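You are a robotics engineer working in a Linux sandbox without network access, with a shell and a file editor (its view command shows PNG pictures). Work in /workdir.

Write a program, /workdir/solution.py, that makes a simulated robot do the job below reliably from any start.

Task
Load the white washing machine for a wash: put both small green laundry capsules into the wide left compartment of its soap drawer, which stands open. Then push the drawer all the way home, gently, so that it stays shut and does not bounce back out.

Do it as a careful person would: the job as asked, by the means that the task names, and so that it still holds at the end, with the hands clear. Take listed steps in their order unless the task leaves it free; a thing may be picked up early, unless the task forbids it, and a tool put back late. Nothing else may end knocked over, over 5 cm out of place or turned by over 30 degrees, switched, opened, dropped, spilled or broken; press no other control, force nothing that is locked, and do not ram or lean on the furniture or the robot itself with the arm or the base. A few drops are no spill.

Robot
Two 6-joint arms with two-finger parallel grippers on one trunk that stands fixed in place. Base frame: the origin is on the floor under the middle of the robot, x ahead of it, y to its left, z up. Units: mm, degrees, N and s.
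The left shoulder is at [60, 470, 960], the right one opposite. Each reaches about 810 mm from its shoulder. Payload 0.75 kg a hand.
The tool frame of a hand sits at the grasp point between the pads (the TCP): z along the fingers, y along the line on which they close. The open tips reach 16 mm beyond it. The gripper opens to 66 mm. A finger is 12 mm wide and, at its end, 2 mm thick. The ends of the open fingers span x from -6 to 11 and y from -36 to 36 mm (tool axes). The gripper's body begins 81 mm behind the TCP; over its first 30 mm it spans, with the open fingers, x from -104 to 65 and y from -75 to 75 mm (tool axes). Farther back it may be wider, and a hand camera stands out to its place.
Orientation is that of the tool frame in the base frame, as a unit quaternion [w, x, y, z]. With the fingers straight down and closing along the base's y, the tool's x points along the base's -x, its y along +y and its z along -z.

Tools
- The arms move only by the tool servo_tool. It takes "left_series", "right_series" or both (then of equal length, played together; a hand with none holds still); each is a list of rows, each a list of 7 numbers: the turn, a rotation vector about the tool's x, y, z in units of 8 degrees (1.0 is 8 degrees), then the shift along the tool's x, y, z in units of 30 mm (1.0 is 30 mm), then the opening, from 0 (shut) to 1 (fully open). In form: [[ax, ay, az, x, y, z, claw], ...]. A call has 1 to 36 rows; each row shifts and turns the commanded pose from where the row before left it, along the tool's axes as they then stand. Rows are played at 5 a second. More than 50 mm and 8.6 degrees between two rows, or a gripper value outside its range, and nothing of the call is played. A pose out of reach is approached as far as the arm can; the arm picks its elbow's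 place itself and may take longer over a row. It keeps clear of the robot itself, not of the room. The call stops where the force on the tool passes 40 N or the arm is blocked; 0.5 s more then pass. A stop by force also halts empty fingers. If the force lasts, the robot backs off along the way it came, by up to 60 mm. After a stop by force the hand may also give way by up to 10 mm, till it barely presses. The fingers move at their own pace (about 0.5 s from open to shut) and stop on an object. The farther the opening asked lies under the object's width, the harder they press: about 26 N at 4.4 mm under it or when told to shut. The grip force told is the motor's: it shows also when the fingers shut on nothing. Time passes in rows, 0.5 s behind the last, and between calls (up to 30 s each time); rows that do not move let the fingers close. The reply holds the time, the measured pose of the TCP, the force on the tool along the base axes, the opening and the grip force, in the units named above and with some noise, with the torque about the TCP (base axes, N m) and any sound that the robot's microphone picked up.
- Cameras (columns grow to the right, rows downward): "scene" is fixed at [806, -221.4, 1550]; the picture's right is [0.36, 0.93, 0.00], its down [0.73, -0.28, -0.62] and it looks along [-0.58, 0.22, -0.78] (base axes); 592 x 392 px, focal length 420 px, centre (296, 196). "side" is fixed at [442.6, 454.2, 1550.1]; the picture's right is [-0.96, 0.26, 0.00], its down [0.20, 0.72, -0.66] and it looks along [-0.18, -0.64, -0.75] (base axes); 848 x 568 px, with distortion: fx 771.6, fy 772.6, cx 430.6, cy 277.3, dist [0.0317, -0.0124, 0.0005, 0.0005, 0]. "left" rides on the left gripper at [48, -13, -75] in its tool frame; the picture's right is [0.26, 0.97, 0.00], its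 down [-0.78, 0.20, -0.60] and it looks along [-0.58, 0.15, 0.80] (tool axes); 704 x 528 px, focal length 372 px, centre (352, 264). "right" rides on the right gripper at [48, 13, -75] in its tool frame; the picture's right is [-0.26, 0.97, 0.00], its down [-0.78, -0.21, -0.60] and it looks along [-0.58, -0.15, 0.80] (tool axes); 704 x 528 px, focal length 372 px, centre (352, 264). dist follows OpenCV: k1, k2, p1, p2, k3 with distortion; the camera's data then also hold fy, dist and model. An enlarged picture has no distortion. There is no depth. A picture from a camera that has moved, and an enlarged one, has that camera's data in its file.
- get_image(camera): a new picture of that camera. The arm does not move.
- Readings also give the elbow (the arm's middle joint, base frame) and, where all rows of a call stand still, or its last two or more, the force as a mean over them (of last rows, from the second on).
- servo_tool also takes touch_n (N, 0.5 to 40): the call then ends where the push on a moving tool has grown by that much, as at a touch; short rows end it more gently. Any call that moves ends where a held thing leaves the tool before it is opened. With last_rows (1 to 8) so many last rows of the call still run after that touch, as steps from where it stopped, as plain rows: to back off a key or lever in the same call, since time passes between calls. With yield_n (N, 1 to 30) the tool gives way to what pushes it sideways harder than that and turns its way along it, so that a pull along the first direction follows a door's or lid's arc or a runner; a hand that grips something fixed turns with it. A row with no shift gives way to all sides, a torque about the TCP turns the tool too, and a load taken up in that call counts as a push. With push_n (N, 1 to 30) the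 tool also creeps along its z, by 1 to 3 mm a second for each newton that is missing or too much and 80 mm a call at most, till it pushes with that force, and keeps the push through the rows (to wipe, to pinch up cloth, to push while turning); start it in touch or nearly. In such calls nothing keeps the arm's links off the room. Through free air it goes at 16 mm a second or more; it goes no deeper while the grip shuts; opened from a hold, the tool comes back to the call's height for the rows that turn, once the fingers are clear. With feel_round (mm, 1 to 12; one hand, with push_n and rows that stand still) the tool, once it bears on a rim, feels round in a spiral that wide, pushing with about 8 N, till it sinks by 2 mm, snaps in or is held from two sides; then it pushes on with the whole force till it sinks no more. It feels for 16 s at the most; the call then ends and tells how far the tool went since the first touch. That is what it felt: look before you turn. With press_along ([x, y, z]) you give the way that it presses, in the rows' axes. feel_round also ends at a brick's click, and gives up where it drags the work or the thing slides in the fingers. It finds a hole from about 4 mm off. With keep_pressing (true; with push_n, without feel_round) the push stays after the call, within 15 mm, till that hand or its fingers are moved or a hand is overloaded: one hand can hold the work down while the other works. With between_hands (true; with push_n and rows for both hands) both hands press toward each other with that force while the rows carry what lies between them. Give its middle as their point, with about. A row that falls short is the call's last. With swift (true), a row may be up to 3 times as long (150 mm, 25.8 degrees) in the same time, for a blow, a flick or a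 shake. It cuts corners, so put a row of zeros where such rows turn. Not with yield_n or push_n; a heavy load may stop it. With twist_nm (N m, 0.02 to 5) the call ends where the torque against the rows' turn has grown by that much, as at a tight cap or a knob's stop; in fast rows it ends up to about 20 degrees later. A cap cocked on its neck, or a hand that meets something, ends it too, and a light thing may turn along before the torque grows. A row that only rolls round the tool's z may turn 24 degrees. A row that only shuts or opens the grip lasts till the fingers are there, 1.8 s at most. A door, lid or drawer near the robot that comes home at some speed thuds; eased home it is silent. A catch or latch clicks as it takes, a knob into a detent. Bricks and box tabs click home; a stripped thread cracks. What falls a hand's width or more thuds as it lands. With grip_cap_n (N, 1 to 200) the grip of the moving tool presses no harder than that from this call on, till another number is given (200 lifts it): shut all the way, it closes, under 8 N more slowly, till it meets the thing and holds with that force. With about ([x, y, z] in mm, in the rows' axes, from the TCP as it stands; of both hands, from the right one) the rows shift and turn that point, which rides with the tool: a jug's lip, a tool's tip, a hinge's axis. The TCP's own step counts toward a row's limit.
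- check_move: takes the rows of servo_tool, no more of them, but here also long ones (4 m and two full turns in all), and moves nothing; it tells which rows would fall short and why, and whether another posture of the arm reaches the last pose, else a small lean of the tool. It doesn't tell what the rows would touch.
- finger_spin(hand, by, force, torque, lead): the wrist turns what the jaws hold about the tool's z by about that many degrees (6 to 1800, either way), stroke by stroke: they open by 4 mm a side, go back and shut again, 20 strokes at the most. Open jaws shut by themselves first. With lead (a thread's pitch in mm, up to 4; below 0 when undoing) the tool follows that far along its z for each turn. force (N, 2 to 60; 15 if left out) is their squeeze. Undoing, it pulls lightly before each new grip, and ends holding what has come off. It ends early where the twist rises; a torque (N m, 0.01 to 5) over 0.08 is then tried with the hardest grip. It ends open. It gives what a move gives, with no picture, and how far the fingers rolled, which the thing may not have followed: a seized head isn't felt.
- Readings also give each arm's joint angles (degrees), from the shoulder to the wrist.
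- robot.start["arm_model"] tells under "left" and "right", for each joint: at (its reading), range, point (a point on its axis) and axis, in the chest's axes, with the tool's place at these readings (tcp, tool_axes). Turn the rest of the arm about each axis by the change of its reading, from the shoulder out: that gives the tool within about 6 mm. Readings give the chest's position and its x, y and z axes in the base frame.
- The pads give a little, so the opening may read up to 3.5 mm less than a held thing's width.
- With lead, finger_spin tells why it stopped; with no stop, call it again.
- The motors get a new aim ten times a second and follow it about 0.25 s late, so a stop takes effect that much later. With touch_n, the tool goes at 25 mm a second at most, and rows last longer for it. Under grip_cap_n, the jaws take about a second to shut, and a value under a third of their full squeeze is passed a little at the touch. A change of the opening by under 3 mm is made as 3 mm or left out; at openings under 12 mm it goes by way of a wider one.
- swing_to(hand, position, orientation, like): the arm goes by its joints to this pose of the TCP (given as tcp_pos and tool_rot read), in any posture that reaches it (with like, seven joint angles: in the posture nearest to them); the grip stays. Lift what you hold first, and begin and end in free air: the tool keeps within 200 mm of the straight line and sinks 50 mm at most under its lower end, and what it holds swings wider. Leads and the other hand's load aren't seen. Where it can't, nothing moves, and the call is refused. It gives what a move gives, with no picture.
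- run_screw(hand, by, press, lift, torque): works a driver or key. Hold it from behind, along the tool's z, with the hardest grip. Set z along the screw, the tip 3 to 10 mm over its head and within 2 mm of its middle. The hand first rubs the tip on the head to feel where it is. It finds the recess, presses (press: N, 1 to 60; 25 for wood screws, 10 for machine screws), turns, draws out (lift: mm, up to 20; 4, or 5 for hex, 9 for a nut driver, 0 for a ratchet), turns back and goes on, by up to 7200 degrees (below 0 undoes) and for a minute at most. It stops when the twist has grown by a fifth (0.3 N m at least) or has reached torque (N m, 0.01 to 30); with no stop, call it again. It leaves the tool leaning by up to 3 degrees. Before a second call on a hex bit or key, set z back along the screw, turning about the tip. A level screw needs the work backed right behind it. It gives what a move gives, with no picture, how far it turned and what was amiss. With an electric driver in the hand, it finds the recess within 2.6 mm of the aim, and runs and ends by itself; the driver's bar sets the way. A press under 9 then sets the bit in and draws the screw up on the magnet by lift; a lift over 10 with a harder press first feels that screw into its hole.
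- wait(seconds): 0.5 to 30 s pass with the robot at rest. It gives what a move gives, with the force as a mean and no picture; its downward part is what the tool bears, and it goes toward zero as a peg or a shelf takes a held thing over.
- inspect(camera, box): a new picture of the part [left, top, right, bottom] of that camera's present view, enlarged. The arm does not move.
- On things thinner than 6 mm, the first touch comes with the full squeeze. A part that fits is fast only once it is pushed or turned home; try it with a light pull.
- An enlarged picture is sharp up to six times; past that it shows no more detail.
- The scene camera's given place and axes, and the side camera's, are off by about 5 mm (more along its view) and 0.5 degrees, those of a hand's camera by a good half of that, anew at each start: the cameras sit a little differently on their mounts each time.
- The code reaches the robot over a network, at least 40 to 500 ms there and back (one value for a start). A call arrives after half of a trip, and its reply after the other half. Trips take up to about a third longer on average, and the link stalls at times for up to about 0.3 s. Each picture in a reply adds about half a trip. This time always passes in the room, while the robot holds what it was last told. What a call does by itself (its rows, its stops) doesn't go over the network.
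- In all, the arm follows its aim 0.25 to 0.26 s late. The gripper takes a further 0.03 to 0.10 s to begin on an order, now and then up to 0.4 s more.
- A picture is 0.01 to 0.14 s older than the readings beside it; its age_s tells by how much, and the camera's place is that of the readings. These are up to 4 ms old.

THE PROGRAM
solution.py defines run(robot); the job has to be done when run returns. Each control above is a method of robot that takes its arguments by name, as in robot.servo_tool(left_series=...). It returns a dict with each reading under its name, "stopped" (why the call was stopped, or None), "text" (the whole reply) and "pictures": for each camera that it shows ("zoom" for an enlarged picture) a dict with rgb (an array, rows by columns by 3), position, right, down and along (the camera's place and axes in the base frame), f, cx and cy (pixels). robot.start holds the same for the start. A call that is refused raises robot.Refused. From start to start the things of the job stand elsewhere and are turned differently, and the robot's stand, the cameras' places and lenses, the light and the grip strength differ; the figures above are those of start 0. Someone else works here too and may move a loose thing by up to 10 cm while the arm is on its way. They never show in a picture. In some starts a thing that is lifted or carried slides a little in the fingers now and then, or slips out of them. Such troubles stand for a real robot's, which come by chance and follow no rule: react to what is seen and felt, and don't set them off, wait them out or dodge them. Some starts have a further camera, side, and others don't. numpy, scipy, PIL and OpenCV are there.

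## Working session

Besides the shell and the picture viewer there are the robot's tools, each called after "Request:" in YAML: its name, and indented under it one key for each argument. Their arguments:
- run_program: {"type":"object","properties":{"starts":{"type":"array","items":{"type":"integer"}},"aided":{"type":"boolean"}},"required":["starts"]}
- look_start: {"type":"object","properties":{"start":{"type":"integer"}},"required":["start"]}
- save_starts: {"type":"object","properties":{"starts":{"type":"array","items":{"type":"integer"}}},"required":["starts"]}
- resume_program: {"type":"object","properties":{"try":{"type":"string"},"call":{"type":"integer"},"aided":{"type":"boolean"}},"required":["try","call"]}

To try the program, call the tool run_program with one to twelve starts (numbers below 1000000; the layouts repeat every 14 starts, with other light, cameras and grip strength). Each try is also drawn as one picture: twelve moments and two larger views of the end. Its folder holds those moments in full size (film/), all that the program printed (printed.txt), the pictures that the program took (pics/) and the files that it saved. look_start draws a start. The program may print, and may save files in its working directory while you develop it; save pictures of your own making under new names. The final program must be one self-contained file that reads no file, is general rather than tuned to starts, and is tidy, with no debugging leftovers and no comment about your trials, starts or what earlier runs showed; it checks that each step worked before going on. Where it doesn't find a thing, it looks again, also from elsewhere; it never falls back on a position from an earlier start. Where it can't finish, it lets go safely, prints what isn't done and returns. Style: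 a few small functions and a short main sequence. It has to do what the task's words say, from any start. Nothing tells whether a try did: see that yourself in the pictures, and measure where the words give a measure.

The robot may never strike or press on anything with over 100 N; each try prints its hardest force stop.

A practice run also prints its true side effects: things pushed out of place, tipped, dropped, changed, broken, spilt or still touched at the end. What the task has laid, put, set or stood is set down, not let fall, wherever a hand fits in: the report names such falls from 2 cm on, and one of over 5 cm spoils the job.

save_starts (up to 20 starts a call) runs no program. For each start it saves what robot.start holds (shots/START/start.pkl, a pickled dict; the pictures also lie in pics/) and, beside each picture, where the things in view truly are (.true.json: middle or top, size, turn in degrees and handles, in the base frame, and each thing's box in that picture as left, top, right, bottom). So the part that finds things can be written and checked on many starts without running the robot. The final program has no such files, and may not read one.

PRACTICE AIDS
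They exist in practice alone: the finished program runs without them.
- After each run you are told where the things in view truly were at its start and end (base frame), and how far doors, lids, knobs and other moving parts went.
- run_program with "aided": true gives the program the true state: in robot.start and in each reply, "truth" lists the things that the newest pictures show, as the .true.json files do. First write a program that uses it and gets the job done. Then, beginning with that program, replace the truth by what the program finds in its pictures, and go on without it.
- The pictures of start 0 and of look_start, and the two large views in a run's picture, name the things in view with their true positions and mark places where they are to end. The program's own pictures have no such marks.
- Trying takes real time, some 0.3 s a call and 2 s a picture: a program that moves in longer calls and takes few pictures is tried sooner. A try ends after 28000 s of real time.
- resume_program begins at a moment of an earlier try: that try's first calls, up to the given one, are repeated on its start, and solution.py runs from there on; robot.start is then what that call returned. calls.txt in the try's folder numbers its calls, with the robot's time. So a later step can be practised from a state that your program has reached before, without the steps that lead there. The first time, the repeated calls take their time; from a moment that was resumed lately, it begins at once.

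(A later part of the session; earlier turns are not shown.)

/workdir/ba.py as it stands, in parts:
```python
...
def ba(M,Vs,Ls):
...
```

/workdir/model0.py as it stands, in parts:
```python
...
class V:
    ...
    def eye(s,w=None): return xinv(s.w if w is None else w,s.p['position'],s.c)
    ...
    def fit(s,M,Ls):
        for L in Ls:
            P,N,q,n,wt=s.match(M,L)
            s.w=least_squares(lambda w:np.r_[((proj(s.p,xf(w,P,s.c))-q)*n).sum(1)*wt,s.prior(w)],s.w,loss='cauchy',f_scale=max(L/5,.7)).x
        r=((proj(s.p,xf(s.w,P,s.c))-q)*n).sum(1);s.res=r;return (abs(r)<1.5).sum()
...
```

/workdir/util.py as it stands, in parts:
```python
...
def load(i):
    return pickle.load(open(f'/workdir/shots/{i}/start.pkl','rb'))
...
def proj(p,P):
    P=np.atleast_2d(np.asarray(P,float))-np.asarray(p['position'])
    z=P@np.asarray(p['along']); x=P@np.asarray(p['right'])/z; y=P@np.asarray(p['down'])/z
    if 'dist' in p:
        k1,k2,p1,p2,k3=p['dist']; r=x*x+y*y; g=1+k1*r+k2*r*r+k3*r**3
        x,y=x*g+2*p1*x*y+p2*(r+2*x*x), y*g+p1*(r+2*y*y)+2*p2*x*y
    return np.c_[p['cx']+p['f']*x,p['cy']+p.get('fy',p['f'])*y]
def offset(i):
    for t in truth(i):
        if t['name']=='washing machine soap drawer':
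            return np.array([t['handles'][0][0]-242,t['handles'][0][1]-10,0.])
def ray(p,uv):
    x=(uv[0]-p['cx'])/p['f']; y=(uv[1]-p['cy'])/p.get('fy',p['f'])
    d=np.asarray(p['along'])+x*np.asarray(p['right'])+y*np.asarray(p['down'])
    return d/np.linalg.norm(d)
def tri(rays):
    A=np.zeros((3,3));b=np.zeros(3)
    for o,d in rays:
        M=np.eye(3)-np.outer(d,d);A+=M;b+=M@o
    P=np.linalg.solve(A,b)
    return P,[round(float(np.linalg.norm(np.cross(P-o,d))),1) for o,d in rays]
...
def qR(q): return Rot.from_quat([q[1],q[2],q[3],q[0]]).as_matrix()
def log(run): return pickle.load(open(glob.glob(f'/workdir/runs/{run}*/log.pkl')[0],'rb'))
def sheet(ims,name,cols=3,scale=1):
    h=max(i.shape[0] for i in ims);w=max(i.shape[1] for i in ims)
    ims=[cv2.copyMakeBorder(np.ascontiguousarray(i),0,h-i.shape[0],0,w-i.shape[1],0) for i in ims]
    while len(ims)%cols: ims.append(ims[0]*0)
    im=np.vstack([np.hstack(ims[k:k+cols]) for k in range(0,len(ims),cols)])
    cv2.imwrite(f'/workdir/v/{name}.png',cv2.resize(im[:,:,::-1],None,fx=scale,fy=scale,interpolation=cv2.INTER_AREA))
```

Request:
run_program:
  starts: [11,8]
  aided: true

```text
start 11: the program ran to its end; ended at 68 s after 58 calls; force stops 0; side effects: none; picture: runs/005_start11/film.png
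truly, at the start (base frame, mm): laundry capsule middle [647.0, 165.0, 859.0], turned -100.0 degrees; washing machine soap drawer inside top [370.0, 149.0, 741.0], turned -90.0 degrees; laundry capsule middle [544.0, -46.0, 859.0], turned 1.0 degrees; washing machine soap drawer middle [347.0, 105.0, 770.0], slid to 180.0 (shut 0.0, open 200.0); washing machine program dial middle [436.0, -75.0, 776.0], turned to 0.0 degrees (shut 0.0, open 315.0); tumble dryer start button middle [424.0, 295.0, 760.0], slid to -0.0 (shut 0.0, open 2.0); washing machine power button middle [444.0, -230.0, 760.0], slid to -0.0 (shut 0.0, open 2.0); monday lid middle [371.0, -429.0, 857.0], turned to -0.0 degrees (shut 0.0, open 100.0); tumble dryer power button middle [424.0, 400.0, 760.0], slid to -0.0 (shut 0.0, open 2.0); open detergent bottle middle [670.0, -200.0, 935.0], turned -90.0 degrees; washing machine start button middle [444.0, -335.0, 760.0], slid to -0.0 (shut 0.0, open 2.0); tuesday lid middle [371.0, -460.0, 857.0], turned to -0.0 degrees (shut 0.0, open 100.0)
truly, at the end (base frame, mm): laundry capsule middle [647.0, 165.0, 859.0], turned -100.0 degrees; washing machine soap drawer inside top [370.0, 149.0, 741.0], turned -90.0 degrees; laundry capsule middle [544.0, -46.0, 859.0], turned 1.0 degrees; washing machine soap drawer middle [347.0, 105.0, 770.0], slid to 180.0 (shut 0.0, open 200.0); monday lid middle [371.0, -429.0, 857.0], turned to -0.0 degrees (shut 0.0, open 100.0); tuesday lid middle [371.0, -460.0, 857.0], turned to -0.0 degrees (shut 0.0, open 100.0); wednesday lid middle [371.0, -491.0, 857.0], turned to -0.0 degrees (shut 0.0, open 100.0); thursday lid middle [371.0, -522.0, 857.0], turned to -0.0 degrees (shut 0.0, open 100.0); pill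 organiser middle [375.0, -522.0, 845.0], turned -90.0 degrees; friday lid middle [371.0, -553.0, 857.0], turned to -0.0 degrees (shut 0.0, open 100.0); tumble dryer start button middle [424.0, 295.0, 760.0], slid to -0.0 (shut 0.0, open 2.0); saturday lid middle [371.0, -584.0, 857.0], turned to -0.0 degrees (shut 0.0, open 100.0); calcium tablet middle [476.0, -480.0, 842.0], turned -90.0 degrees; calcium tablet middle [465.0, -509.0, 842.0], turned -90.0 degrees; pill dish middle [485.0, -500.0, 842.0], turned -90.0 degrees; sunday lid middle [371.0, -615.0, 857.0], turned to -0.0 degrees (shut 0.0, open 100.0)
truly, parts that move: washing machine soap drawer slides from 0 (shut) to 200 (open) mm: 180 at the start, 180 to 180 on the way, 180 at the end; washing machine program dial turns from 0 (shut) to 315 (open) degrees: 0 at the start, 0 to 0 on the way, 0 at the end; tumble dryer start button slides from 0 (shut) to 2 (open) mm: -0 at the start, -0 to -0 on the way, -0 at the end; washing machine power button slides from 0 (shut) to 2 (open) mm: -0 at the start, -0 to -0 on the way, -0 at the end; monday lid turns from 0 (shut) to 100 (open) degrees: -0 at the start, -0 to -0 on the way, -0 at the end; tumble dryer power button slides from 0 (shut) to 2 (open) mm: -0 at the start, -0 to -0 on the way, -0 at the end; washing machine start button slides from 0 (shut) to 2 (open) mm: -0 at the start, -0 to -0 on the way, -0 at the end; tuesday lid turns from 0 (shut) to 100 (open) degrees: -0 at the start, -0 to -0 on the way, -0 at the end
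 right 0 t 3.3 err [ 1.4  1.  -1.7] [0.5 0.9 0. ] F [11.2, 5.4, 6.7] 
 left 0 t 7.1 err [-2.6  0.5  2.6] [ 0.  -0.2  0.4] F [-12.8, 10.8, -5.2] 
 left 1 t 7.9 err [0.4 1.  0.1] [ 0.1  0.1 -0.2] F [-12.5, 10.7, -4.2] 
860 25 left 0 t 10.1 err [ 4.  -3.3  4.3] [-0.6 -0.4 -0.2] F [2.0, -2.7, 5.3] 
    w 11.4 [ 3.9 -3.3  3.3] [46.4, 25.3, 0.0, 93.2]
    w 12.7 [ 3.7 -3.1  2.9] [46.4, 25.3, 0.0, 93.2]
980 25 left 0 t 14.6 err [ -0.6   1.6 -19.4] [1.7 1.5 0.3] F [0.9, 0.3, -9.0] 
    w 15.9 [ -0.4   1.5 -18.2] [46.4, 19.4, 0.0, 82.5]
    w 17.1 [ -0.7   1.3 -17.5] [46.4, 19.3, 0.0, 82.5]
860 25 left 0 t 19.1 err [ 3.9 -3.9 19.6] [-1.5 -1.3  0.2] F [2.9, -2.4, 5.2] 
    z 20.2 [ 3.9 -3.9 18.8] [46.5, 23.3, 0.0, 93.2]
    z 21.3 [ 3.7 -3.8 18.5] [46.5, 23.3, 0.0, 93.2]
980 25 left 0 t 22.9 err [ -2.3   2.7 -21.2] [ 1.4  1.4 -0.3] F [-0.4, 1.0, -8.7] 
    z 24.0 [ -2.2   2.6 -20.1] [46.4, 18.9, 0.0, 83.6]
    z 25.1 [ -2.1   2.5 -19.6] [46.4, 18.9, 0.0, 83.6]
860 10 left 0 t 28.0 err [ 5.2 -5.9 20.5] [-1.5 -1.3 -0. ] F [2.3, -1.6, 6.2] 
    z 29.1 [ 5.1 -5.8 19.7] [46.5, 23.5, 0.0, 92.6]
    z 30.1 [ 4.9 -5.7 19.4] [46.5, 23.5, 0.0, 92.6]
980 10 left 0 t 33.0 err [ -3.    2.6 -19.6] [1.1 1.1 0.2] F [-0.9, 1.4, -8.4] 
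    z 34.1 [ -2.7   2.4 -17.4] [46.6, 18.5, 0.0, 83.6]
    z 35.2 [ -2.6   2.3 -16.9] [46.6, 18.5, 0.0, 83.6]
 left 0 t 36.5 err [ 2.5 -4.  18.6] [-1.4 -1.4 -0. ] F [1.7, -2.4, 5.7] 
 left 1 t 37.3 err [-0.4 -0.2 -0.4] [-0.3  0.2 -0. ] F [1.0, -2.1, 6.1] 
    [0, 0, -1] 38.5 [ 0.   0.3 -1.4] [46.3, 21.7, 0.0, 91.5]
    [0, 0, -1] 39.4 [ 0.   0.4 -2.6] [46.3, 21.8, 0.0, 91.6]
    [0, 0, -1] 40.3 [ 0.3  0.3 -4.3] [46.3, 22.0, 0.0, 91.6]
    [0, 0, -1] 41.1 [ 0.4  0.2 -4.9] [46.3, 22.1, 0.0, 91.6]
    [0, 0, 2] 42.0 [ 0.4  0.3 -5.2] [46.3, 22.1, 0.0, 91.7]
    [0, 0, 2] 42.9 [-0.3  0.8 -5.5] [46.3, 22.1, 0.0, 91.7]
    [0, 0, 2] 43.8 [-0.9  1.6 -5.4] [46.3, 22.1, 0.0, 91.7]
    [2, 0, 0] 44.7 [-0.8  1.9 -5.2] [46.3, 22.2, 0.0, 91.6]
    [2, 0, 0] 45.5 [ 1.2  2.4 -3.9] [46.0, 22.2, 0.0, 91.3]
    [-2, 0, 0] 46.4 [ 1.3  2.4 -3.8] [46.0, 22.2, 0.0, 91.3]
    [0, 2, 0] 47.3 [ 1.4  2.4 -3.9] [46.0, 22.2, 0.0, 91.3]
    [0, 2, 0] 48.2 [ 1.9  3.9 -4.6] [45.8, 22.2, 0.0, 91.4]
    [0, -2, 0] 49.1 [ 1.6  4.2 -5. ] [45.8, 22.2, 0.0, 91.5]

start 8: the program ran to its end; ended at 62 s after 58 calls; force stops 0; side effects: none; picture: runs/005_start8/film.png
truly, at the start (base frame, mm): laundry capsule middle [582.0, 126.0, 859.0], turned 81.0 degrees; washing machine soap drawer inside top [370.0, 99.0, 741.0], turned -90.0 degrees; laundry capsule middle [493.0, -13.0, 859.0], turned 150.0 degrees; washing machine soap drawer middle [347.0, 55.0, 770.0], slid to 180.0 (shut 0.0, open 200.0); washing machine program dial middle [436.0, -125.0, 776.0], turned to 0.0 degrees (shut 0.0, open 315.0); powder scale tare button middle [524.0, 325.0, 869.0], slid to -0.0 (shut 0.0, open 2.0); tumble dryer start button middle [424.0, 245.0, 760.0], slid to -0.0 (shut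 0.0, open 2.0); tumble dryer power button middle [424.0, 350.0, 760.0], slid to -0.0 (shut 0.0, open 2.0); measuring jug middle [695.0, -60.0, 922.0], turned -90.0 degrees
truly, at the end (base frame, mm): laundry capsule middle [582.0, 126.0, 859.0], turned 81.0 degrees; washing machine soap drawer inside top [370.0, 99.0, 741.0], turned -90.0 degrees; laundry capsule middle [493.0, -13.0, 859.0], turned 150.0 degrees; washing machine soap drawer middle [347.0, 55.0, 770.0], slid to 180.0 (shut 0.0, open 200.0); monday lid middle [371.0, -479.0, 857.0], turned to -0.0 degrees (shut 0.0, open 100.0); tuesday lid middle [371.0, -510.0, 857.0], turned to -0.0 degrees (shut 0.0, open 100.0); wednesday lid middle [371.0, -541.0, 857.0], turned to -0.0 degrees (shut 0.0, open 100.0); tumble dryer start button middle [424.0, 245.0, 760.0], slid to -0.0 (shut 0.0, open 2.0); thursday lid middle [371.0, -572.0, 857.0], turned to -0.0 degrees (shut 0.0, open 100.0); pill organiser middle [375.0, -572.0, 845.0], turned -90.0 degrees; powder scale tare button middle [524.0, 325.0, 869.0], slid to -0.0 (shut 0.0, open 2.0); friday lid middle [371.0, -603.0, 857.0], turned to -0.0 degrees (shut 0.0, open 100.0); calcium tablet middle [476.0, -530.0, 842.0], turned -90.0 degrees; calcium tablet middle [465.0, -559.0, 842.0], turned -90.0 degrees; washing machine start button middle [444.0, -385.0, 760.0], slid to -0.0 (shut 0.0, open 2.0); saturday lid middle [371.0, -634.0, 857.0], turned to -0.0 degrees (shut 0.0, open 100.0)
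truly, parts that move: washing machine soap drawer slides from 0 (shut) to 200 (open) mm: 180 at the start, 180 to 180 on the way, 180 at the end; washing machine program dial turns from 0 (shut) to 315 (open) degrees: 0 at the start, 0 to 0 on the way, 0 at the end; powder scale tare button slides from 0 (shut) to 2 (open) mm: -0 at the start, -0 to -0 on the way, -0 at the end; tumble dryer start button slides from 0 (shut) to 2 (open) mm: -0 at the start, -0 to -0 on the way, -0 at the end; tumble dryer power button slides from 0 (shut) to 2 (open) mm: -0 at the start, -0 to -0 on the way, -0 at the end; monday lid turns from 0 (shut) to 100 (open) degrees: -0 at the start, -0 to -0 on the way, -0 at the end; tuesday lid turns from 0 (shut) to 100 (open) degrees: -0 at the start, -0 to -0 on the way, -0 at the end; wednesday lid turns from 0 (shut) to 100 (open) degrees: -0 at the start, -0 to -0 on the way, -0 at the end
 right 0 t 3.2 err [ 1.2  0.1 -3.5] [ 0.6  0.6 -0.2] F [10.7, 5.8, 5.3] 
 left 0 t 6.9 err [-0.4  1.5  0.5] [0.2 0.2 0.5] F [-10.5, 14.1, -3.9] 
 left 1 t 7.7 err [ 0.3 -0.6  0.8] [-0.2 -0.1  0.2] F [-9.0, 13.0, -3.6] 
860 25 left 0 t 9.6 err [ 1.3 -1.7  3.5] [-0.5 -0.5 -0.2] F [2.5, -3.4, 5.3] 
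    w 10.8 [ 1.3 -1.6  2.4] [50.6, 31.2, 0.0, 83.1]
    w 12.0 [ 1.1 -1.5  2. ] [50.6, 31.3, 0.0, 83.1]
980 25 left 0 t 13.7 err [ -1.8   0.  -22.8] [ 2.   1.5 -0.5] F [-0.3, -0.3, -7.2] 
    w 14.9 [ -1.7   0.  -21.5] [50.7, 27.4, 0.0, 70.5]
    w 16.0 [ -1.5   0.  -21. ] [50.7, 27.3, 0.0, 70.4]
860 25 left 0 t 17.6 err [ 3.2 -3.4 23.7] [-1.8 -1.3 -0.3] F [1.3, -3.0, 5.6] 
    z 18.6 [ 2.6 -2.8 20.9] [50.5, 29.2, 0.0, 82.8]
    z 19.5 [ 2.5 -2.7 20.6] [50.5, 29.2, 0.0, 82.8]
980 25 left 0 t 20.9 err [  2.4  -3.1 -21.4] [ 1.9  1.4 -0. ] F [0.3, -0.4, -7.7] 
    z 21.9 [  2.6  -3.2 -19.8] [50.6, 28.3, 0.0, 68.5]
    z 22.9 [  2.6  -3.4 -19.3] [50.6, 28.3, 0.0, 68.5]
860 10 left 0 t 25.7 err [ 2.6 -2.3 21.4] [-1.8 -1.5  0.2] F [2.8, -2.3, 5.3] 
    z 26.7 [ 2.4 -2.1 20.5] [50.6, 29.0, 0.0, 83.2]
    z 27.8 [ 2.2 -2.  20.1] [50.6, 29.0, 0.0, 83.3]
980 10 left 0 t 30.5 err [ -1.2   0.4 -20.8] [ 1.5  1.3 -0. ] F [-1.1, 0.1, -7.8] 
    z 31.5 [ -0.6  -0.1 -17.5] [50.6, 27.0, 0.0, 70.4]
    z 32.5 [ -0.6  -0.1 -17.3] [50.6, 26.9, 0.0, 70.4]
 left 0 t 33.6 err [ 2.2 -2.6 18.5] [-1.5 -1.2  0.2] F [1.1, -3.0, 5.1] 
 left 1 t 34.5 err [0.1 1.5 0.2] [-0.2 -0.3 -0.1] F [0.5, 0.7, 5.3] 
    [0, 0, -1] 35.4 [ 0.1  1.9 -1.2] [50.5, 28.3, 0.0, 80.6]
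    [0, 0, -1] 36.2 [ 0.   2.  -1.5] [50.5, 28.3, 0.0, 80.6]
    [0, 0, -1] 37.0 [-0.1  1.9 -2.6] [50.5, 28.4, 0.0, 80.6]
    [0, 0, -1] 37.8 [-0.1  2.2 -3.7] [50.5, 28.6, 0.0, 80.7]
    [0, 0, 2] 38.6 [-0.2  2.2 -3.9] [50.5, 28.6, 0.0, 80.7]
    [0, 0, 2] 39.4 [-1.   1.8 -3.9] [50.6, 28.6, 0.0, 80.7]
    [0, 0, 2] 40.1 [-1.8  2.6 -4.1] [50.6, 28.6, 0.0, 80.6]
    [2, 0, 0] 40.9 [-1.3  1.9 -2.8] [50.6, 28.6, 0.0, 80.4]
    [2, 0, 0] 41.7 [ 1.3  1.7 -1.7] [50.4, 28.8, 0.0, 79.9]
    [-2, 0, 0] 42.5 [ 1.4  1.7 -1.7] [50.4, 28.8, 0.0, 79.9]
    [0, 2, 0] 43.3 [ 1.1  2.  -2.2] [50.4, 28.8, 0.0, 79.9]
    [0, 2, 0] 44.1 [ 0.3  4.9 -5. ] [50.3, 28.8, 0.0, 80.6]
    [0, -2, 0] 44.9 [ 0.3  5.  -5.2] [50.3, 28.8, 0.0, 80.6]
```

```bash
cd /workdir
cat > kin.py <<'E'
from util import *
np.set_printoptions(precision=2,suppress=True,linewidth=200)
J6=[0,1,3,4,5,6]
class Kin:
    def __init__(s,start,h):
        m=start['arm_model'][h];s.at=np.array(m['at'])[J6];s.ax=np.array(m['axis'])[J6];s.pt=np.array(m['point'])[J6]+start['chest position']
        s.p=np.array(m['tcp'])+start['chest position'];s.R=Rot.from_matrix(np.array(m['tool_axes']).T).as_matrix()
    def fk(s,q):
        R=np.eye(3);t=np.zeros(3);A=[];P=[]
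        for a,p,d in zip(s.ax,s.pt,np.radians(q-s.at)):
            A.append(R@a);P.append(R@p+t);r=Rot.from_rotvec(a*d).as_matrix();t=t+R@(p-r@p);R=R@r
        p=R@s.p+t;A=np.array(A);return p,R@s.R,np.vstack([np.cross(A,p-np.array(P)).T,A.T])
    def ik(s,p,R,q):
        q=np.array(q,float)
        for i in range(30):
            p0,R0,J=s.fk(q);e=np.r_[p-p0,Rot.from_matrix(R@R0.T).as_rotvec()]
            q=q+np.clip(np.degrees(np.linalg.solve(J,e)),-15,15)
            if abs(e).max()<1e-5:break
        return q
if __name__=='__main__':
  for run in ('005_start11','005_start8'):
    s,L=log(run);h='left';k=Kin(s,h);q=np.array(s[h+'_joint angles'])[J6]
    pc=np.array(s[h+'_tcp_pos'])+[2,-2,4];Rc=np.diag([-1.,1,-1]);qp=q;print(run,s[h+'_tcp_pos'])
    for n,(t,hh,rows,r) in enumerate(L):
        if hh!=h or rows is None: continue
        for w in rows:
            pc=pc+Rc@np.array(w[3:6])*30;Rc=Rc@Rot.from_rotvec(np.array(w[:3])*8,degrees=True).as_matrix()
        q=np.array(r[h+'_joint angles'])[J6];p,R,J=k.fk(q);qm=k.ik(np.array(r[h+'_tcp_pos']),qR(r[h+'_tool_rot']),q)
        qc=k.ik(pc,Rc,q);J[:3]/=1000;tau=J.T@np.r_[r[h+'_wrist_force'],r[h+'_wrist_torque']]
        if abs(qm-qp).max()>1.0: print('fk %.1f'%np.linalg.norm(p-r[h+'_tcp_pos']),'dq',np.round(qm-qp).astype(int),'lag',qc-qm,'tau',tau.round(1))
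        qp=qm
E
python3 kin.py
```

```text
005_start11 [299.2, 190.8, 1109.1]
fk 0.3 dq [ -3  14   2   0 -16 -92] lag [-0.27  0.84 -1.7   0.1   0.32 -0.57] tau [0.8 1.7 5.5 0.3 3.5 0. ]
fk 0.3 dq [  0   8  14   0 -23   0] lag [ 0.02  0.73 -0.8  -0.    0.11  0.05] tau [ 0.3 -2.4 -2.2 -0.  -0.4 -0.1]
fk 0.1 dq [  0  -6 -10   0  19   1] lag [ 0.07 -1.22 -1.84  0.05  0.8  -0.07] tau [-0.3  3.7  2.1 -0.1 -0.5 -0. ]
fk 0.3 dq [  0   4  11   0 -18   0] lag [ 0.09  0.67 -0.56 -0.01 -0.31 -0.03] tau [-0.2 -2.3 -2.4 -0.1 -0.5 -0. ]
fk 0.6 dq [ 0 -4 -9  0 18 -1] lag [ 0.05 -1.01 -2.34  0.06  1.09  0.24] tau [-0.2  3.5  2.4  0.  -0.2  0. ]
fk 0.5 dq [  0   5   9   0 -17   0] lag [ 0.03  0.41 -0.19  0.11 -0.52  0.18] tau [-0.2 -2.6 -2.3 -0.2 -0.2 -0. ]
fk 0.5 dq [ 0 -5 -8  0 17  0] lag [-0.03 -0.92 -2.22  0.06  1.11 -0.01] tau [-0.2  3.3  2.4 -0.1 -0.1  0. ]
fk 0.5 dq [  0   2   6   0 -12   0] lag [-0.23  0.67 -0.5   0.37 -0.25 -0.16] tau [ 0.1 -2.3 -2.2  0.1 -0.3  0.1]
fk 0.5 dq [ 0  2  1  0 -1  0] lag [-0.11  0.76 -0.74  0.    0.02  0.08] tau [ 0.3 -2.5 -2.   0.  -0.1  0. ]
fk 0.5 dq [ -2   1 -12   0  11  27] lag [-0.29  0.67 -1.75  0.1   0.65  0.55] tau [ 0.6  1.7  5.6  0.4  3.3 -0. ]
fk 0.5 dq [ 1 -1  4  0 -2 41] lag [ 0.06 -1.35 -0.79  0.11  0.07  0.18] tau [-0.2 -0.4 -5.6  0.  -3.8 -0. ]
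fk 0.4 dq [ 0 -2  1  0  0  0] lag [ 0.16 -1.43 -0.68  0.09  0.05 -0.01] tau [-0.2 -0.5 -5.4 -0.1 -3.6 -0. ]
fk 0.5 dq [  7  -8  14 -18 -17  35] lag [ 0.08 -1.22 -0.5  -0.38 -0.27  0.16] tau [ 0.4  0.2 -4.7 -0.4 -3.1  0. ]
fk 0.4 dq [ -4  -6  14  13 -31 -52] lag [-0.38 -1.08 -0.6   1.06 -0.31 -1.22] tau [ 0.   0.9 -4.  -0.2 -2.2 -0.1]
fk 0.4 dq [ 0  0  0  2  0 -3] lag [-0.15 -1.19 -0.6  -0.03 -0.35  0.04] tau [ 0.9  0.9 -2.9  0.1 -1.6 -0. ]
fk 0.3 dq [-16  15 -25  23  34 -71] lag [-0.11  0.85 -1.89 -0.2   0.74  0.07] tau [ 1.2  1.4  5.2 -0.2  3.   0.1]
fk 0.7 dq [ 0  2 -1 -1  1  0] lag [-0.    0.83 -1.69 -0.08  0.45  0.29] tau [ 1.2  2.2  5.9 -0.4  3.2 -0. ]
fk 0.3 dq [ 12 -22  18 -16   5  49] lag [-0.03 -1.24 -0.24  0.17  0.21 -0.22] tau [-0.2 -0.1 -4.7  0.2 -3.4  0.1]
fk 0.5 dq [ 0 -2  1  0  0  0] lag [-0.09 -0.99 -0.57  0.22  0.22 -0.16] tau [ 0.1 -0.3 -4.5  0.  -3.  -0. ]
005_start8 [286.8, 208.6, 1143.7]
fk 0.3 dq [  1  25  -7   0 -18 -88] lag [ 0.01  0.78 -2.13  0.08  0.46 -0.36] tau [-0.5  1.5  5.2 -0.3  3.9  0. ]
fk 0.6 dq [  0   6  17   0 -23   0] lag [-0.01  0.97 -1.77  0.05  0.83 -0.4 ] tau [ 0.1 -2.6 -2.5  0.  -0.5  0. ]
fk 0.4 dq [  0  -4 -12   0  19   0] lag [-0.23 -0.99 -3.15  0.14  1.63 -0.13] tau [ 0.2  3.1  1.7  0.2 -0.4  0. ]
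fk 0.1 dq [  0   2  12   0 -18   0] lag [-0.08  1.07 -1.67  0.03  0.41  0.19] tau [ 0.4 -2.6 -2.2  0.1 -0.3  0. ]
fk 0.4 dq [  0  -1 -14   0  19   1] lag [-0.16 -1.82 -1.6   0.15  0.91  0.1 ] tau [ 0.   3.4  1.8 -0.1 -0.5 -0. ]
fk 0.5 dq [  0   1  15   0 -20   0] lag [-0.07  0.5  -0.88  0.16  0.17 -0.01] tau [-0.3 -2.5 -2.3 -0.1 -0.4 -0. ]
fk 0.4 dq [  0  -2 -12   0  19   0] lag [-0.16 -1.14 -2.43  0.07  1.42 -0.05] tau [ 0.4  3.3  2.1  0.2 -0.3  0. ]
fk 0.5 dq [  0   0   9   0 -13   0] lag [-0.11  0.42 -0.74  0.04  0.13 -0.17] tau [ 0.5 -2.3 -2.1  0.2 -0.3  0. ]
fk 0.5 dq [ 0  1  1  0 -1  0] lag [-0.05  0.86 -1.46  0.19  0.74 -0.08] tau [-0.4 -2.4 -1.3 -0.1  0.2  0. ]
fk 0.2 dq [ -3   1 -14   0  11  27] lag [-0.18  0.77 -2.52  0.    1.06  0.45] tau [ 0.6  1.7  5.6  0.3  3.8 -0.1]
fk 0.3 dq [ 2  0  3 -1 -1 42] lag [ 0.1  -1.56 -1.17  0.16  0.41  0.57] tau [-0.3 -0.7 -5.8 -0.1 -4.3 -0. ]
fk 0.5 dq [ 0 -3  1  0 -1  0] lag [ 0.06 -1.65 -1.02  0.3   0.36  0.44] tau [-0.7 -0.6 -5.4 -0.5 -3.9 -0. ]
fk 0.3 dq [  7  -8  15 -18 -17  34] lag [ 0.01 -1.56 -0.64 -0.22 -0.15  0.09] tau [ 0.6  0.  -5.  -0.4 -3.4  0. ]
fk 0.7 dq [ 0  0  1  0 -1  0] lag [-0.19 -1.22 -1.23 -0.08  0.28 -0.38] tau [ 1.1 -0.1 -5.  -0.2 -3.3  0.1]
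fk 0.6 dq [ -3  -7  15   9 -32 -48] lag [-0.34 -1.39 -0.93  0.8   0.06 -1.03] tau [ 0.5  1.  -3.9 -0.1 -2.3 -0. ]
fk 0.2 dq [-17  14 -25  28  33 -74] lag [-0.04  0.78 -2.19 -0.12  0.89  0.26] tau [ 1.8  1.5  5.4 -0.2  3.4  0. ]
fk 0.5 dq [ 0  2 -2 -1  1  1] lag [ 0.17  0.48 -1.52 -0.02  0.53  0.31] tau [ 0.6  2.2  5.8 -0.5  3.4  0. ]
fk 0.5 dq [ 12 -22  19 -15   4  48] lag [ 0.29 -1.38 -0.85 -0.16  0.99  0.42] tau [-0.6 -0.2 -5.  -0.1 -3.6 -0. ]
fk 0.7 dq [ 0 -2  1  0  1  0] lag [ 0.24 -0.93 -1.18 -0.19  0.94  0.5 ] tau [-0.6 -0.1 -4.3 -0.1 -3.3  0. ]
```

```bash
cd /workdir; cat > handerr.py <<'E'
from model0 import *
import sys
M,_=pickle.load(open('w1.pkl','rb'))
out=[]
for run,i in (('005_start11',11),('005_start8',8)):
    s,L=log(run);w0=None
    for t,h,rows,r in L:
        if not t.startswith('pic'): continue
        p=r['pictures'][h];v=V(p,offset(i),r[h+'_tcp_pos']);best=None
        for k in range(20 if w0 is None else 6):
            v.w=np.r_[0,0,0,np.random.randn(3)*3] if w0 is None else w0+np.r_[0,0,0,np.random.randn(3)*k/3];sc=v.fit(M,[25,18,12,8,5,4])
            if best is None or sc>best[0]: best=(sc,v.w.copy())
        v.w=w0=best[1];R=qR(r[h+'_tool_rot']);out.append((run,i,p,r[h+'_tcp_pos'],v.w))
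        print(i,np.array(r[h+'_tcp_pos'])-offset(i),'az %.0f'%np.degrees(np.arctan2(-R[1,0],-R[0,0])),best[0],'true-read',-v.w,'tool',-R.T@v.w[:3],-R.T@v.w[3:])
pickle.dump(out,open('hands1.pkl','wb'))
E
python3 handerr.py
```

```text
11 [ 365.4   50.  1000.1] az -90 108 true-read [ 0.1 -6.2 -1.7 -0.4 -0.7 -5.8] tool [-6.2  0.2  1.7] [-0.7 -0.3  5.8]
11 [368.7  45.9 862.9] az -90 74 true-read [-1.6 -5.1 -3.1 -1.  -1.3 -5.6] tool [-5.1 -1.6  3.2] [-1.2 -1.   5.6]
11 [364.3  50.3 962.5] az -90 104 true-read [-2.5 -4.2 -3.4 -1.2 -1.3 -5.6] tool [-4.3 -2.4  3.3] [-1.4 -1.1  5.6]
11 [364.6  48.8 899.6] az -90 92 true-read [-1.8 -4.7 -2.5 -0.8 -1.3 -5.6] tool [-4.7 -1.8  2.6] [-1.3 -0.8  5.6]
11 [400.1  49.3 950.7] az -60 95 true-read [ 1.  -4.  -3.  -0.9 -0.6 -5.9] tool [-4.  -1.2  3. ] [-0.1 -1.1  5.9]
11 [380.8  49.3 949.8] az -20 66 true-read [-0.6 -3.6 -2.1 -0.6 -1.2 -5.8] tool [-0.7 -3.6  2.1] [ 0.1 -1.3  5.8]
11 [378.7  47.8 951.3] az -0 55 true-read [-1.4 -2.7 -1.1  1.  -0.7 -5.6] tool [ 1.7 -2.7  0.6] [ 1.  -0.6  5.6]
11 [379.9  20.3 948.8] az -45 60 true-read [ 1.1 -4.8 -1.4  1.2 -2.9 -4.2] tool [-2.6 -2.6  3.6] [ 0.  -1.1  5.1]
11 [450.7  60.9 930.8] az -90 81 true-read [-0.9 -3.2  2.4  0.2 -3.6 -4.7] tool [-3.9 -0.8 -1.2] [-1.8  0.2  5.6]
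11 [328.7 101.  999.8] az -60 159 true-read [-0.2 -5.  -0.5  0.  -1.7 -5.2] tool [-4.1 -2.7  1.2] [-0.6 -0.8  5.4]
8 [ 365.3   48.4 1000.8] az -90 117 true-read [-3.9 -1.   6.4 -3.3  3.5  0.3] tool [-1.  -3.9 -6.4] [ 3.5 -3.3 -0.3]
8 [366.1  47.5 862. ] az -90 77 true-read [-3.5 -1.4  5.8 -3.3  3.2  1.6] tool [-1.5 -3.4 -5.9] [ 3.1 -3.3 -1.6]
8 [363.5  49.  959. ] az -90 120 true-read [-4.6 -1.1  6.2 -3.4  3.3  0.7] tool [-0.9 -4.8 -6.1] [ 3.3 -3.5 -0.5]
8 [365.1  50.5 900.2] az -90 97 true-read [-4.2 -1.5  6.2 -3.4  3.1  1.5] tool [-1.5 -4.2 -6.2] [ 3.1 -3.4 -1.5]
8 [400.3  48.9 951.4] az -60 109 true-read [-2.3 -3.3  7.2 -2.8  3.6  0.6] tool [-1.7 -3.7 -7.2] [ 4.5 -0.6 -0.6]
8 [380.4  48.8 949.9] az -20 69 true-read [-2.9 -1.1  6.1 -3.7  3.1  0.8] tool [ 2.3 -2.  -6.1] [ 4.6  1.7 -0.8]
8 [378.2  49.  949.9] az 0 73 true-read [-4.3  3.   1.7 -3.   2.8  1.2] tool [ 3.4  3.  -3.1] [ 2.4  2.8 -2.1]
8 [379.8  19.3 950. ] az -45 55 true-read [ 0.9  4.5  6.2 -2.5  2.8  2. ] tool [-1.4  3.8 -6.6] [ 2.   0.2 -3.8]
8 [452.8  60.5 931. ] az -90 96 true-read [-1.5  1.2 13.7 -3.3  1.4  1.6] tool [ -3.5  -1.5 -13.3] [ 0.8 -3.3 -1.9]
8 [ 328.4  101.  1001.4] az -60 156 true-read [-1.9 -0.5  6.7 -3.6  3.6  0.8] tool [-0.7 -1.9 -6.6] [ 4.7 -1.3 -1.6]/workdir/model0.py:21: RuntimeWarning: invalid value encountered in sqrt
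  n=e*r/D+sg*t*np.sqrt(1-(r/D)**2)
```

```bash
cd /workdir; cat > t1.py <<'E'
from kin import *
H=pickle.load(open('hands1.pkl','rb'));n=0
for run in ('005_start11','005_start8'):
    s,L=log(run);k=Kin(s,'left')
    for t,h,rows,r in L:
        if not t.startswith('pic'): continue
        w=H[n][4];n+=1;q=np.array(r['left_joint angles'])[J6];p,R,J=k.fk(q)
        print(q.round(0),'dq',np.degrees(np.linalg.solve(J,-np.r_[w[:3],np.radians(w[3:])])))
E
python3 t1.py
```

```text
[ 46.  17.  79.   0.  84. -44.] dq [ 0.68  0.42 -0.3  -0.31 -0.89 -5.11]
[ 46.  25.  93.   0.  61. -44.] dq [ 0.69 -0.18  1.   -0.23 -2.38 -4.78]
[ 46.  19.  82.  -0.  80. -43.] dq [ 0.72 -0.82  1.87 -0.25 -2.83 -4.82]
[ 46.  22.  91.   0.  67. -44.] dq [ 0.76 -0.32  1.04 -0.41 -2.19 -4.7 ]
[ 43.  23.  78.   0.  78. -16.] dq [ 0.18  0.07  0.47  0.24 -1.61 -5.76]
[45. 21. 83.  0. 77. 25.] dq [ 0.57 -0.34  0.94 -0.45 -1.87 -5.17]
[ 52.  13.  97. -18.  59.  60.] dq [ 0.32 -0.36  0.9  -0.25 -1.59 -5.  ]
[ 48.   7. 111.  -3.  28.   5.] dq [ 0.41  0.51  0.1  -0.77 -1.7  -4.1 ]
[ 32.  24.  85.  19.  62. -66.] dq [ 0.88 -0.88  0.88 -1.19 -1.79 -4.23]
[ 44.  -1. 103.   3.  68. -18.] dq [ 0.82  0.03  0.16 -0.48 -1.2  -4.43]
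[ 51.  25.  66.   0.  89. -39.] dq [-1.56 -0.69 -0.12  4.8   0.48 -1.41]
[ 51.  31.  83.  -0.  65. -40.] dq [-1.44 -1.    0.53  4.98 -0.06 -1.93]
[ 51.  27.  70.   0.  85. -40.] dq [-1.45 -1.04  0.5   4.72 -0.   -1.35]
[ 50.  28.  81.  -0.  71. -40.] dq [-1.39 -1.12  0.61  4.81 -0.15 -1.48]
[ 47.  31.  66.   0.  83. -13.] dq [-1.35  0.26 -1.81  4.56  1.89 -1.28]
[49. 28. 71. -0. 81. 29.] dq [-1.62 -1.03  0.52  4.87 -0.3  -1.58]
[ 56.  20.  86. -19.  63.  63.] dq [-1.33 -1.56  1.41  4.27 -1.18 -1.07]
[ 53.  13. 101.  -9.  31.  14.] dq [-1.48 -1.12  0.25  5.6   0.35 -2.26]
[ 37.  29.  75.  18.  64. -60.] dq [-1.23 -1.75  1.02  3.74  0.06 -0.62]
[ 49.   5.  95.   2.  70. -12.] dq [-2.28 -0.57 -0.4   5.61  0.74 -2.55]
```

```bash
cd /workdir
cat > t2.py <<'E'
from util import *
np.set_printoptions(precision=1,suppress=True,linewidth=200)
ims=[]
for h in ('left','right'):
    A=np.array([load(i)['pictures'][h]['rgb'].max(2)<55 for i in range(20)]).mean(0)
    ims.append(np.repeat((255*(1-A)).astype(np.uint8)[...,None],3,2))
s,L=log('004');P=[r['pictures'][h]['rgb'] for t,h,rows,r in L if t.startswith('pic')]
print([r['left_grip_width'] for t,h,rows,r in L if t.startswith('pic')])
g=lambda im:(255*(im/255.)**.55).astype(np.uint8)
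ims+=[g(P[4]),g(P[2])]
for im in ims:
    for u in range(0,704,100): cv2.line(im,(u,0),(u,8),(255,0,0),1)
sheet(ims,'a',2,1)
E
python3 t2.py
```

```text
[66.0, 66.0, 38.0, 38.0, 66.0, 66.0]
```

View /workdir/v/a.png

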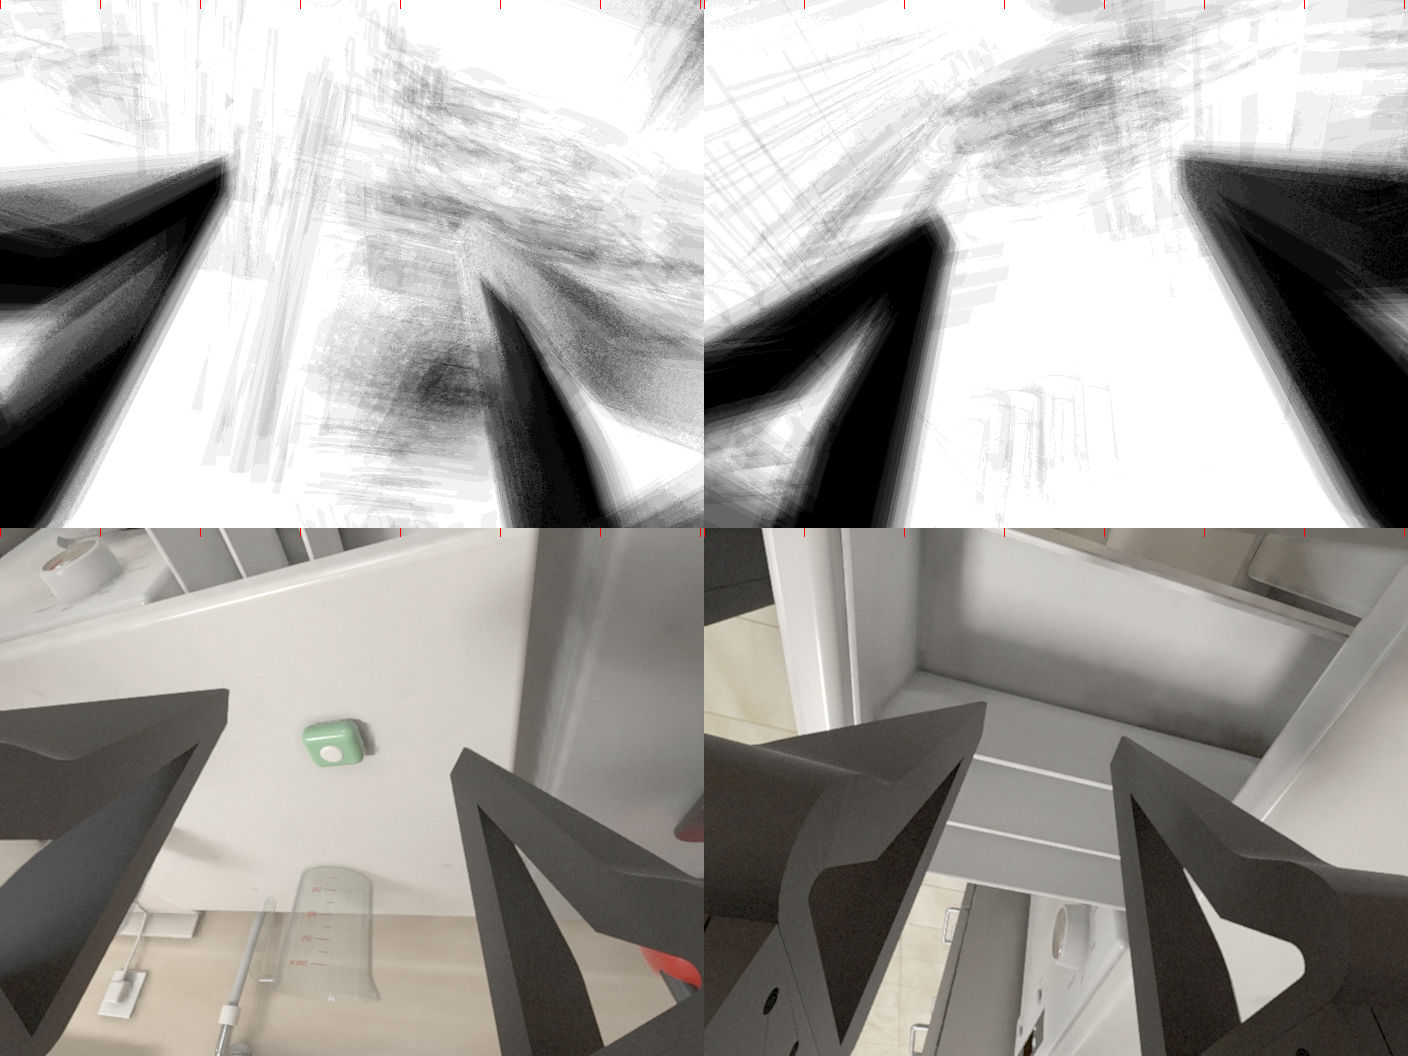

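```bash
cd /workdir; cat > fing.py <<'E'
from util import *
from scipy.optimize import least_squares
np.set_printoptions(precision=1,suppress=True,linewidth=200)
def intool(p,r,h):
    R=qR(r[h+'_tool_rot']);q=dict(p);q['position']=R.T@(p['position']-r[h+'_tcp_pos'])
    for k in('right','down','along'):q[k]=R.T@p[k]
    return q
s,L=log('004');P=[intool(r['pictures'][h],r,h) for t,h,rows,r in L if t.startswith('pic')]
a,b=P[4],P[2];print(a['position'],a['right'],a['down'],a['along'])
for n,u,v,sg in (('A-',(228,161),(282,175),-1),('B-',(227,193),(277,205),-1),('A+',(465,220),(419,209),1),('B+',(451,248),(408,237),1)):
    print(n,*tri([(a['position'],ray(a,u)),(b['position']+[0,sg*14,0],ray(b,v))]))
def pl(p,uv,ax,val):
    d=ray(p,uv);return p['position']+d*(val-p['position'][ax])/d[ax]
print(pl(a,(55,500),1,-33),pl(a,(500,520),1,33))
for z in(-20,-30):print(pl(a,(0,183),2,z),pl(a,(640,328),2,z))
def segs(m,o):
    out=[]
    for sg in(-1,1):
        y=o/2
        A=[m[0],sg*(y+m[1]),m[2]];B=[m[3],sg*(y+m[4]),m[5]];C=[m[6],sg*(y+m[7]),-35];A2=[m[8],sg*(y+m[9]),12];D=[m[10],sg*(y+m[11]),-15]
        out+=[(A,B,8),(B,C,30),(A2,D,24)]
    P=np.vstack([np.array(a)+np.linspace(.1,.9,n)[:,None]*(np.array(b)-a) for a,b,n in out])
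    D=np.vstack([[np.array(b)-a]*n for a,b,n in out]);return P,D/np.linalg.norm(D,axis=1)[:,None]
def xf(w,P,c): return Rot.from_rotvec(w[3:],degrees=True).apply(P-c)+c+w[:3]
def match(p,g,P,D,w,L):
    uv=proj(p,xf(w,P,p['position']));t=proj(p,xf(w,P+D,p['position']))-uv;t/=np.linalg.norm(t,axis=1)[:,None];n=np.c_[-t[:,1],t[:,0]];o=np.arange(-L,L+.1,.5)
    def prof(sh):
        X=uv[:,None]+(o[None]+sh)[...,None]*n[:,None]-.5
        return cv2.remap(g,X[...,0].astype('f4'),X[...,1].astype('f4'),1,borderMode=cv2.BORDER_REPLICATE)
    R=abs(prof(-1)-prof(1));j=(R*np.exp(-(o/L)**2)).argmax(1);r=R[np.arange(len(j)),j]
    return uv+o[j][:,None]*n,n,np.minimum(r/.3,1)*(uv[:,0]>3)*(uv[:,0]<700)*(uv[:,1]<524)
views=[]
for i in range(20):
    s=load(i)
    for h in('left','right'): views.append([(intool(s['pictures'][h],s,h),66)])
views.append([(p,o) for p,o in zip(P,[66,66,38,38,66,66])])
G=[[cv2.GaussianBlur(np.log(p['rgb'].astype('f4').mean(2)+20),(0,0),1) for p,o in v] for v in views]
m0=np.array([8.5,0,16,-3.5,0,16,-21,0,10,3,18,14.]);m=m0.copy();W=np.zeros((len(views),6))
sig=np.array([2,2,2,.3,.3,.3])
for L in(25,20,14,10,7,5,4,4):
    Ms=[[match(p,g,*segs(m,o),w,L) for (p,o),g in zip(v,gg)] for v,gg,w in zip(views,G,W)]
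    def rv(m,w,v,ms): return np.concatenate([((proj(p,xf(w,segs(m,o)[0],p['position']))-q)*n).sum(1)*wt for (p,o),(q,n,wt) in zip(v,ms)])
    for it in range(2):
        H=np.eye(12)/9;g=(m-m0)/9;keep=[]
        for w,v,ms in zip(W,views,Ms):
            r=rv(m,w,v,ms);k=1/np.sqrt(1+(r/(L/5))**2)/2
            Jm=np.array([(rv(m+np.eye(12)[j]*.01,w,v,ms)-r)/.01 for j in range(12)]).T*k[:,None];Jw=np.array([(rv(m,w+np.eye(6)[j]*.01,v,ms)-r)/.01 for j in range(6)]).T*k[:,None]
            A=np.linalg.inv(Jw.T@Jw+np.diag(sig**-2.));B=Jm.T@Jw;gw=Jw.T@(r*k)+w/sig**2;H+=Jm.T@Jm-B@A@B.T;g+=Jm.T@(r*k)-B@A@gw;keep.append((A,B,gw,np.median(abs(r))))
        d=-np.linalg.solve(H,g);m+=d
        for w,(A,B,gw,_) in zip(W,keep): w-=A@(gw+B.T@d)
    print(L,m,np.mean([k[3] for k in keep]).round(2))
print(W[0:40:2].mean(0),W[0:40:2].std(0),W[1:40:2].mean(0),W[1:40:2].std(0));print(W[0],W[-1])
E
python3 fing.py
cat > caps.py <<'E'
from util import *
from scipy.optimize import least_squares
np.set_printoptions(precision=2,suppress=True,linewidth=200)
ims=[]
for i in range(20):
    s=load(i)
    for c,p in s['pictures'].items():
        for t in json.load(open(f'shots/{i}/pics/000_{c}.true.json'))['things']:
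            if t['name']=='laundry capsule' and 'box' in t:
                b=t['box'];u,v=(b[0]+b[2])//2,(b[1]+b[3])//2;r=int(max(b[2]-b[0],b[3]-b[1])*.7)+3
                im=cv2.getRectSubPix(p['rgb'],(2*r,2*r),(u,v));im=cv2.resize(im,(60,60))
                f=im.astype('f4');gr=(f[...,1]-np.maximum(f[...,0],f[...,2]))/(f[...,1]+20)
                ims.append(np.hstack([im,np.repeat(np.clip(gr*255/.3,0,255).astype('u1')[...,None],3,2)]))
print(len(ims));sheet(ims,'a',13)
E
python3 caps.py
```

```text
[ 48.6 -11.6 -73.8] [ 0.3  1.  -0. ] [-0.8  0.2 -0.6] [-0.6  0.2  0.8]
A- [  0.9 -35.5  29. ] [0.2, 0.2]
B- [-10.9 -35.8  32. ] [0.2, 0.2]
A+ [ 9.9 28.8  9.3] [0.2, 0.2]
B+ [ 0.7 29.2 10. ] [0.4, 0.4]
[ -7.5 -33.  -55.3] [-17.5  33.  -48.4]
[ 10.8 -58.1 -20. ] [  9.1  60.8 -20. ]
[ 17.9 -49.5 -30. ] [ 16.4  47.4 -30. ]
25 [ -6.1  -0.4  17.3  -3.6   0.7  19.6 -27.3   6.8   8.2  12.2  16.8  14. ] 2.77
20 [ -1.    2.9  17.8  -3.4   0.5  17.8 -24.2   6.8   8.1   7.6  15.7  13.3] 1.05
14 [  7.1   5.1  16.9  -3.    0.4  17.3 -22.1   5.8   8.2   5.6  15.5  12.5] 0.7
10 [  6.3   1.9  16.4  -2.3   0.1  17.8 -21.4   5.5   8.4   4.7  15.1  13.1] 0.45
7 [  8.6   0.7  16.4  -2.3   0.1  17.  -21.    5.3   8.5   4.3  14.4  14.7] 0.26
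5 [  8.5   0.2  16.5  -2.3   0.1  16.6 -20.8   5.2   8.4   4.4  14.   15.6] 0.13
4 [  8.5   0.2  16.5  -2.3   0.1  16.4 -20.7   5.1   8.3   4.5  13.9  15.8] 0.08
4 [  8.5   0.1  16.4  -2.3   0.1  16.3 -20.6   5.1   8.3   4.5  13.8  16. ] 0.06
[-0.8 -0.4  0.8  0.1  0.  -0.1] [1.8 1.3 2.8 0.1 0.  0.1] [ 0.8  0.5 -0.9 -0.   0.  -0. ] [3.  1.7 3.5 0.1 0.1 0.2]
[-2.8 -0.7  3.1  0.   0.  -0. ] [-2.  -1.4  2.8  0.  -0.1 -0.1]
120
```

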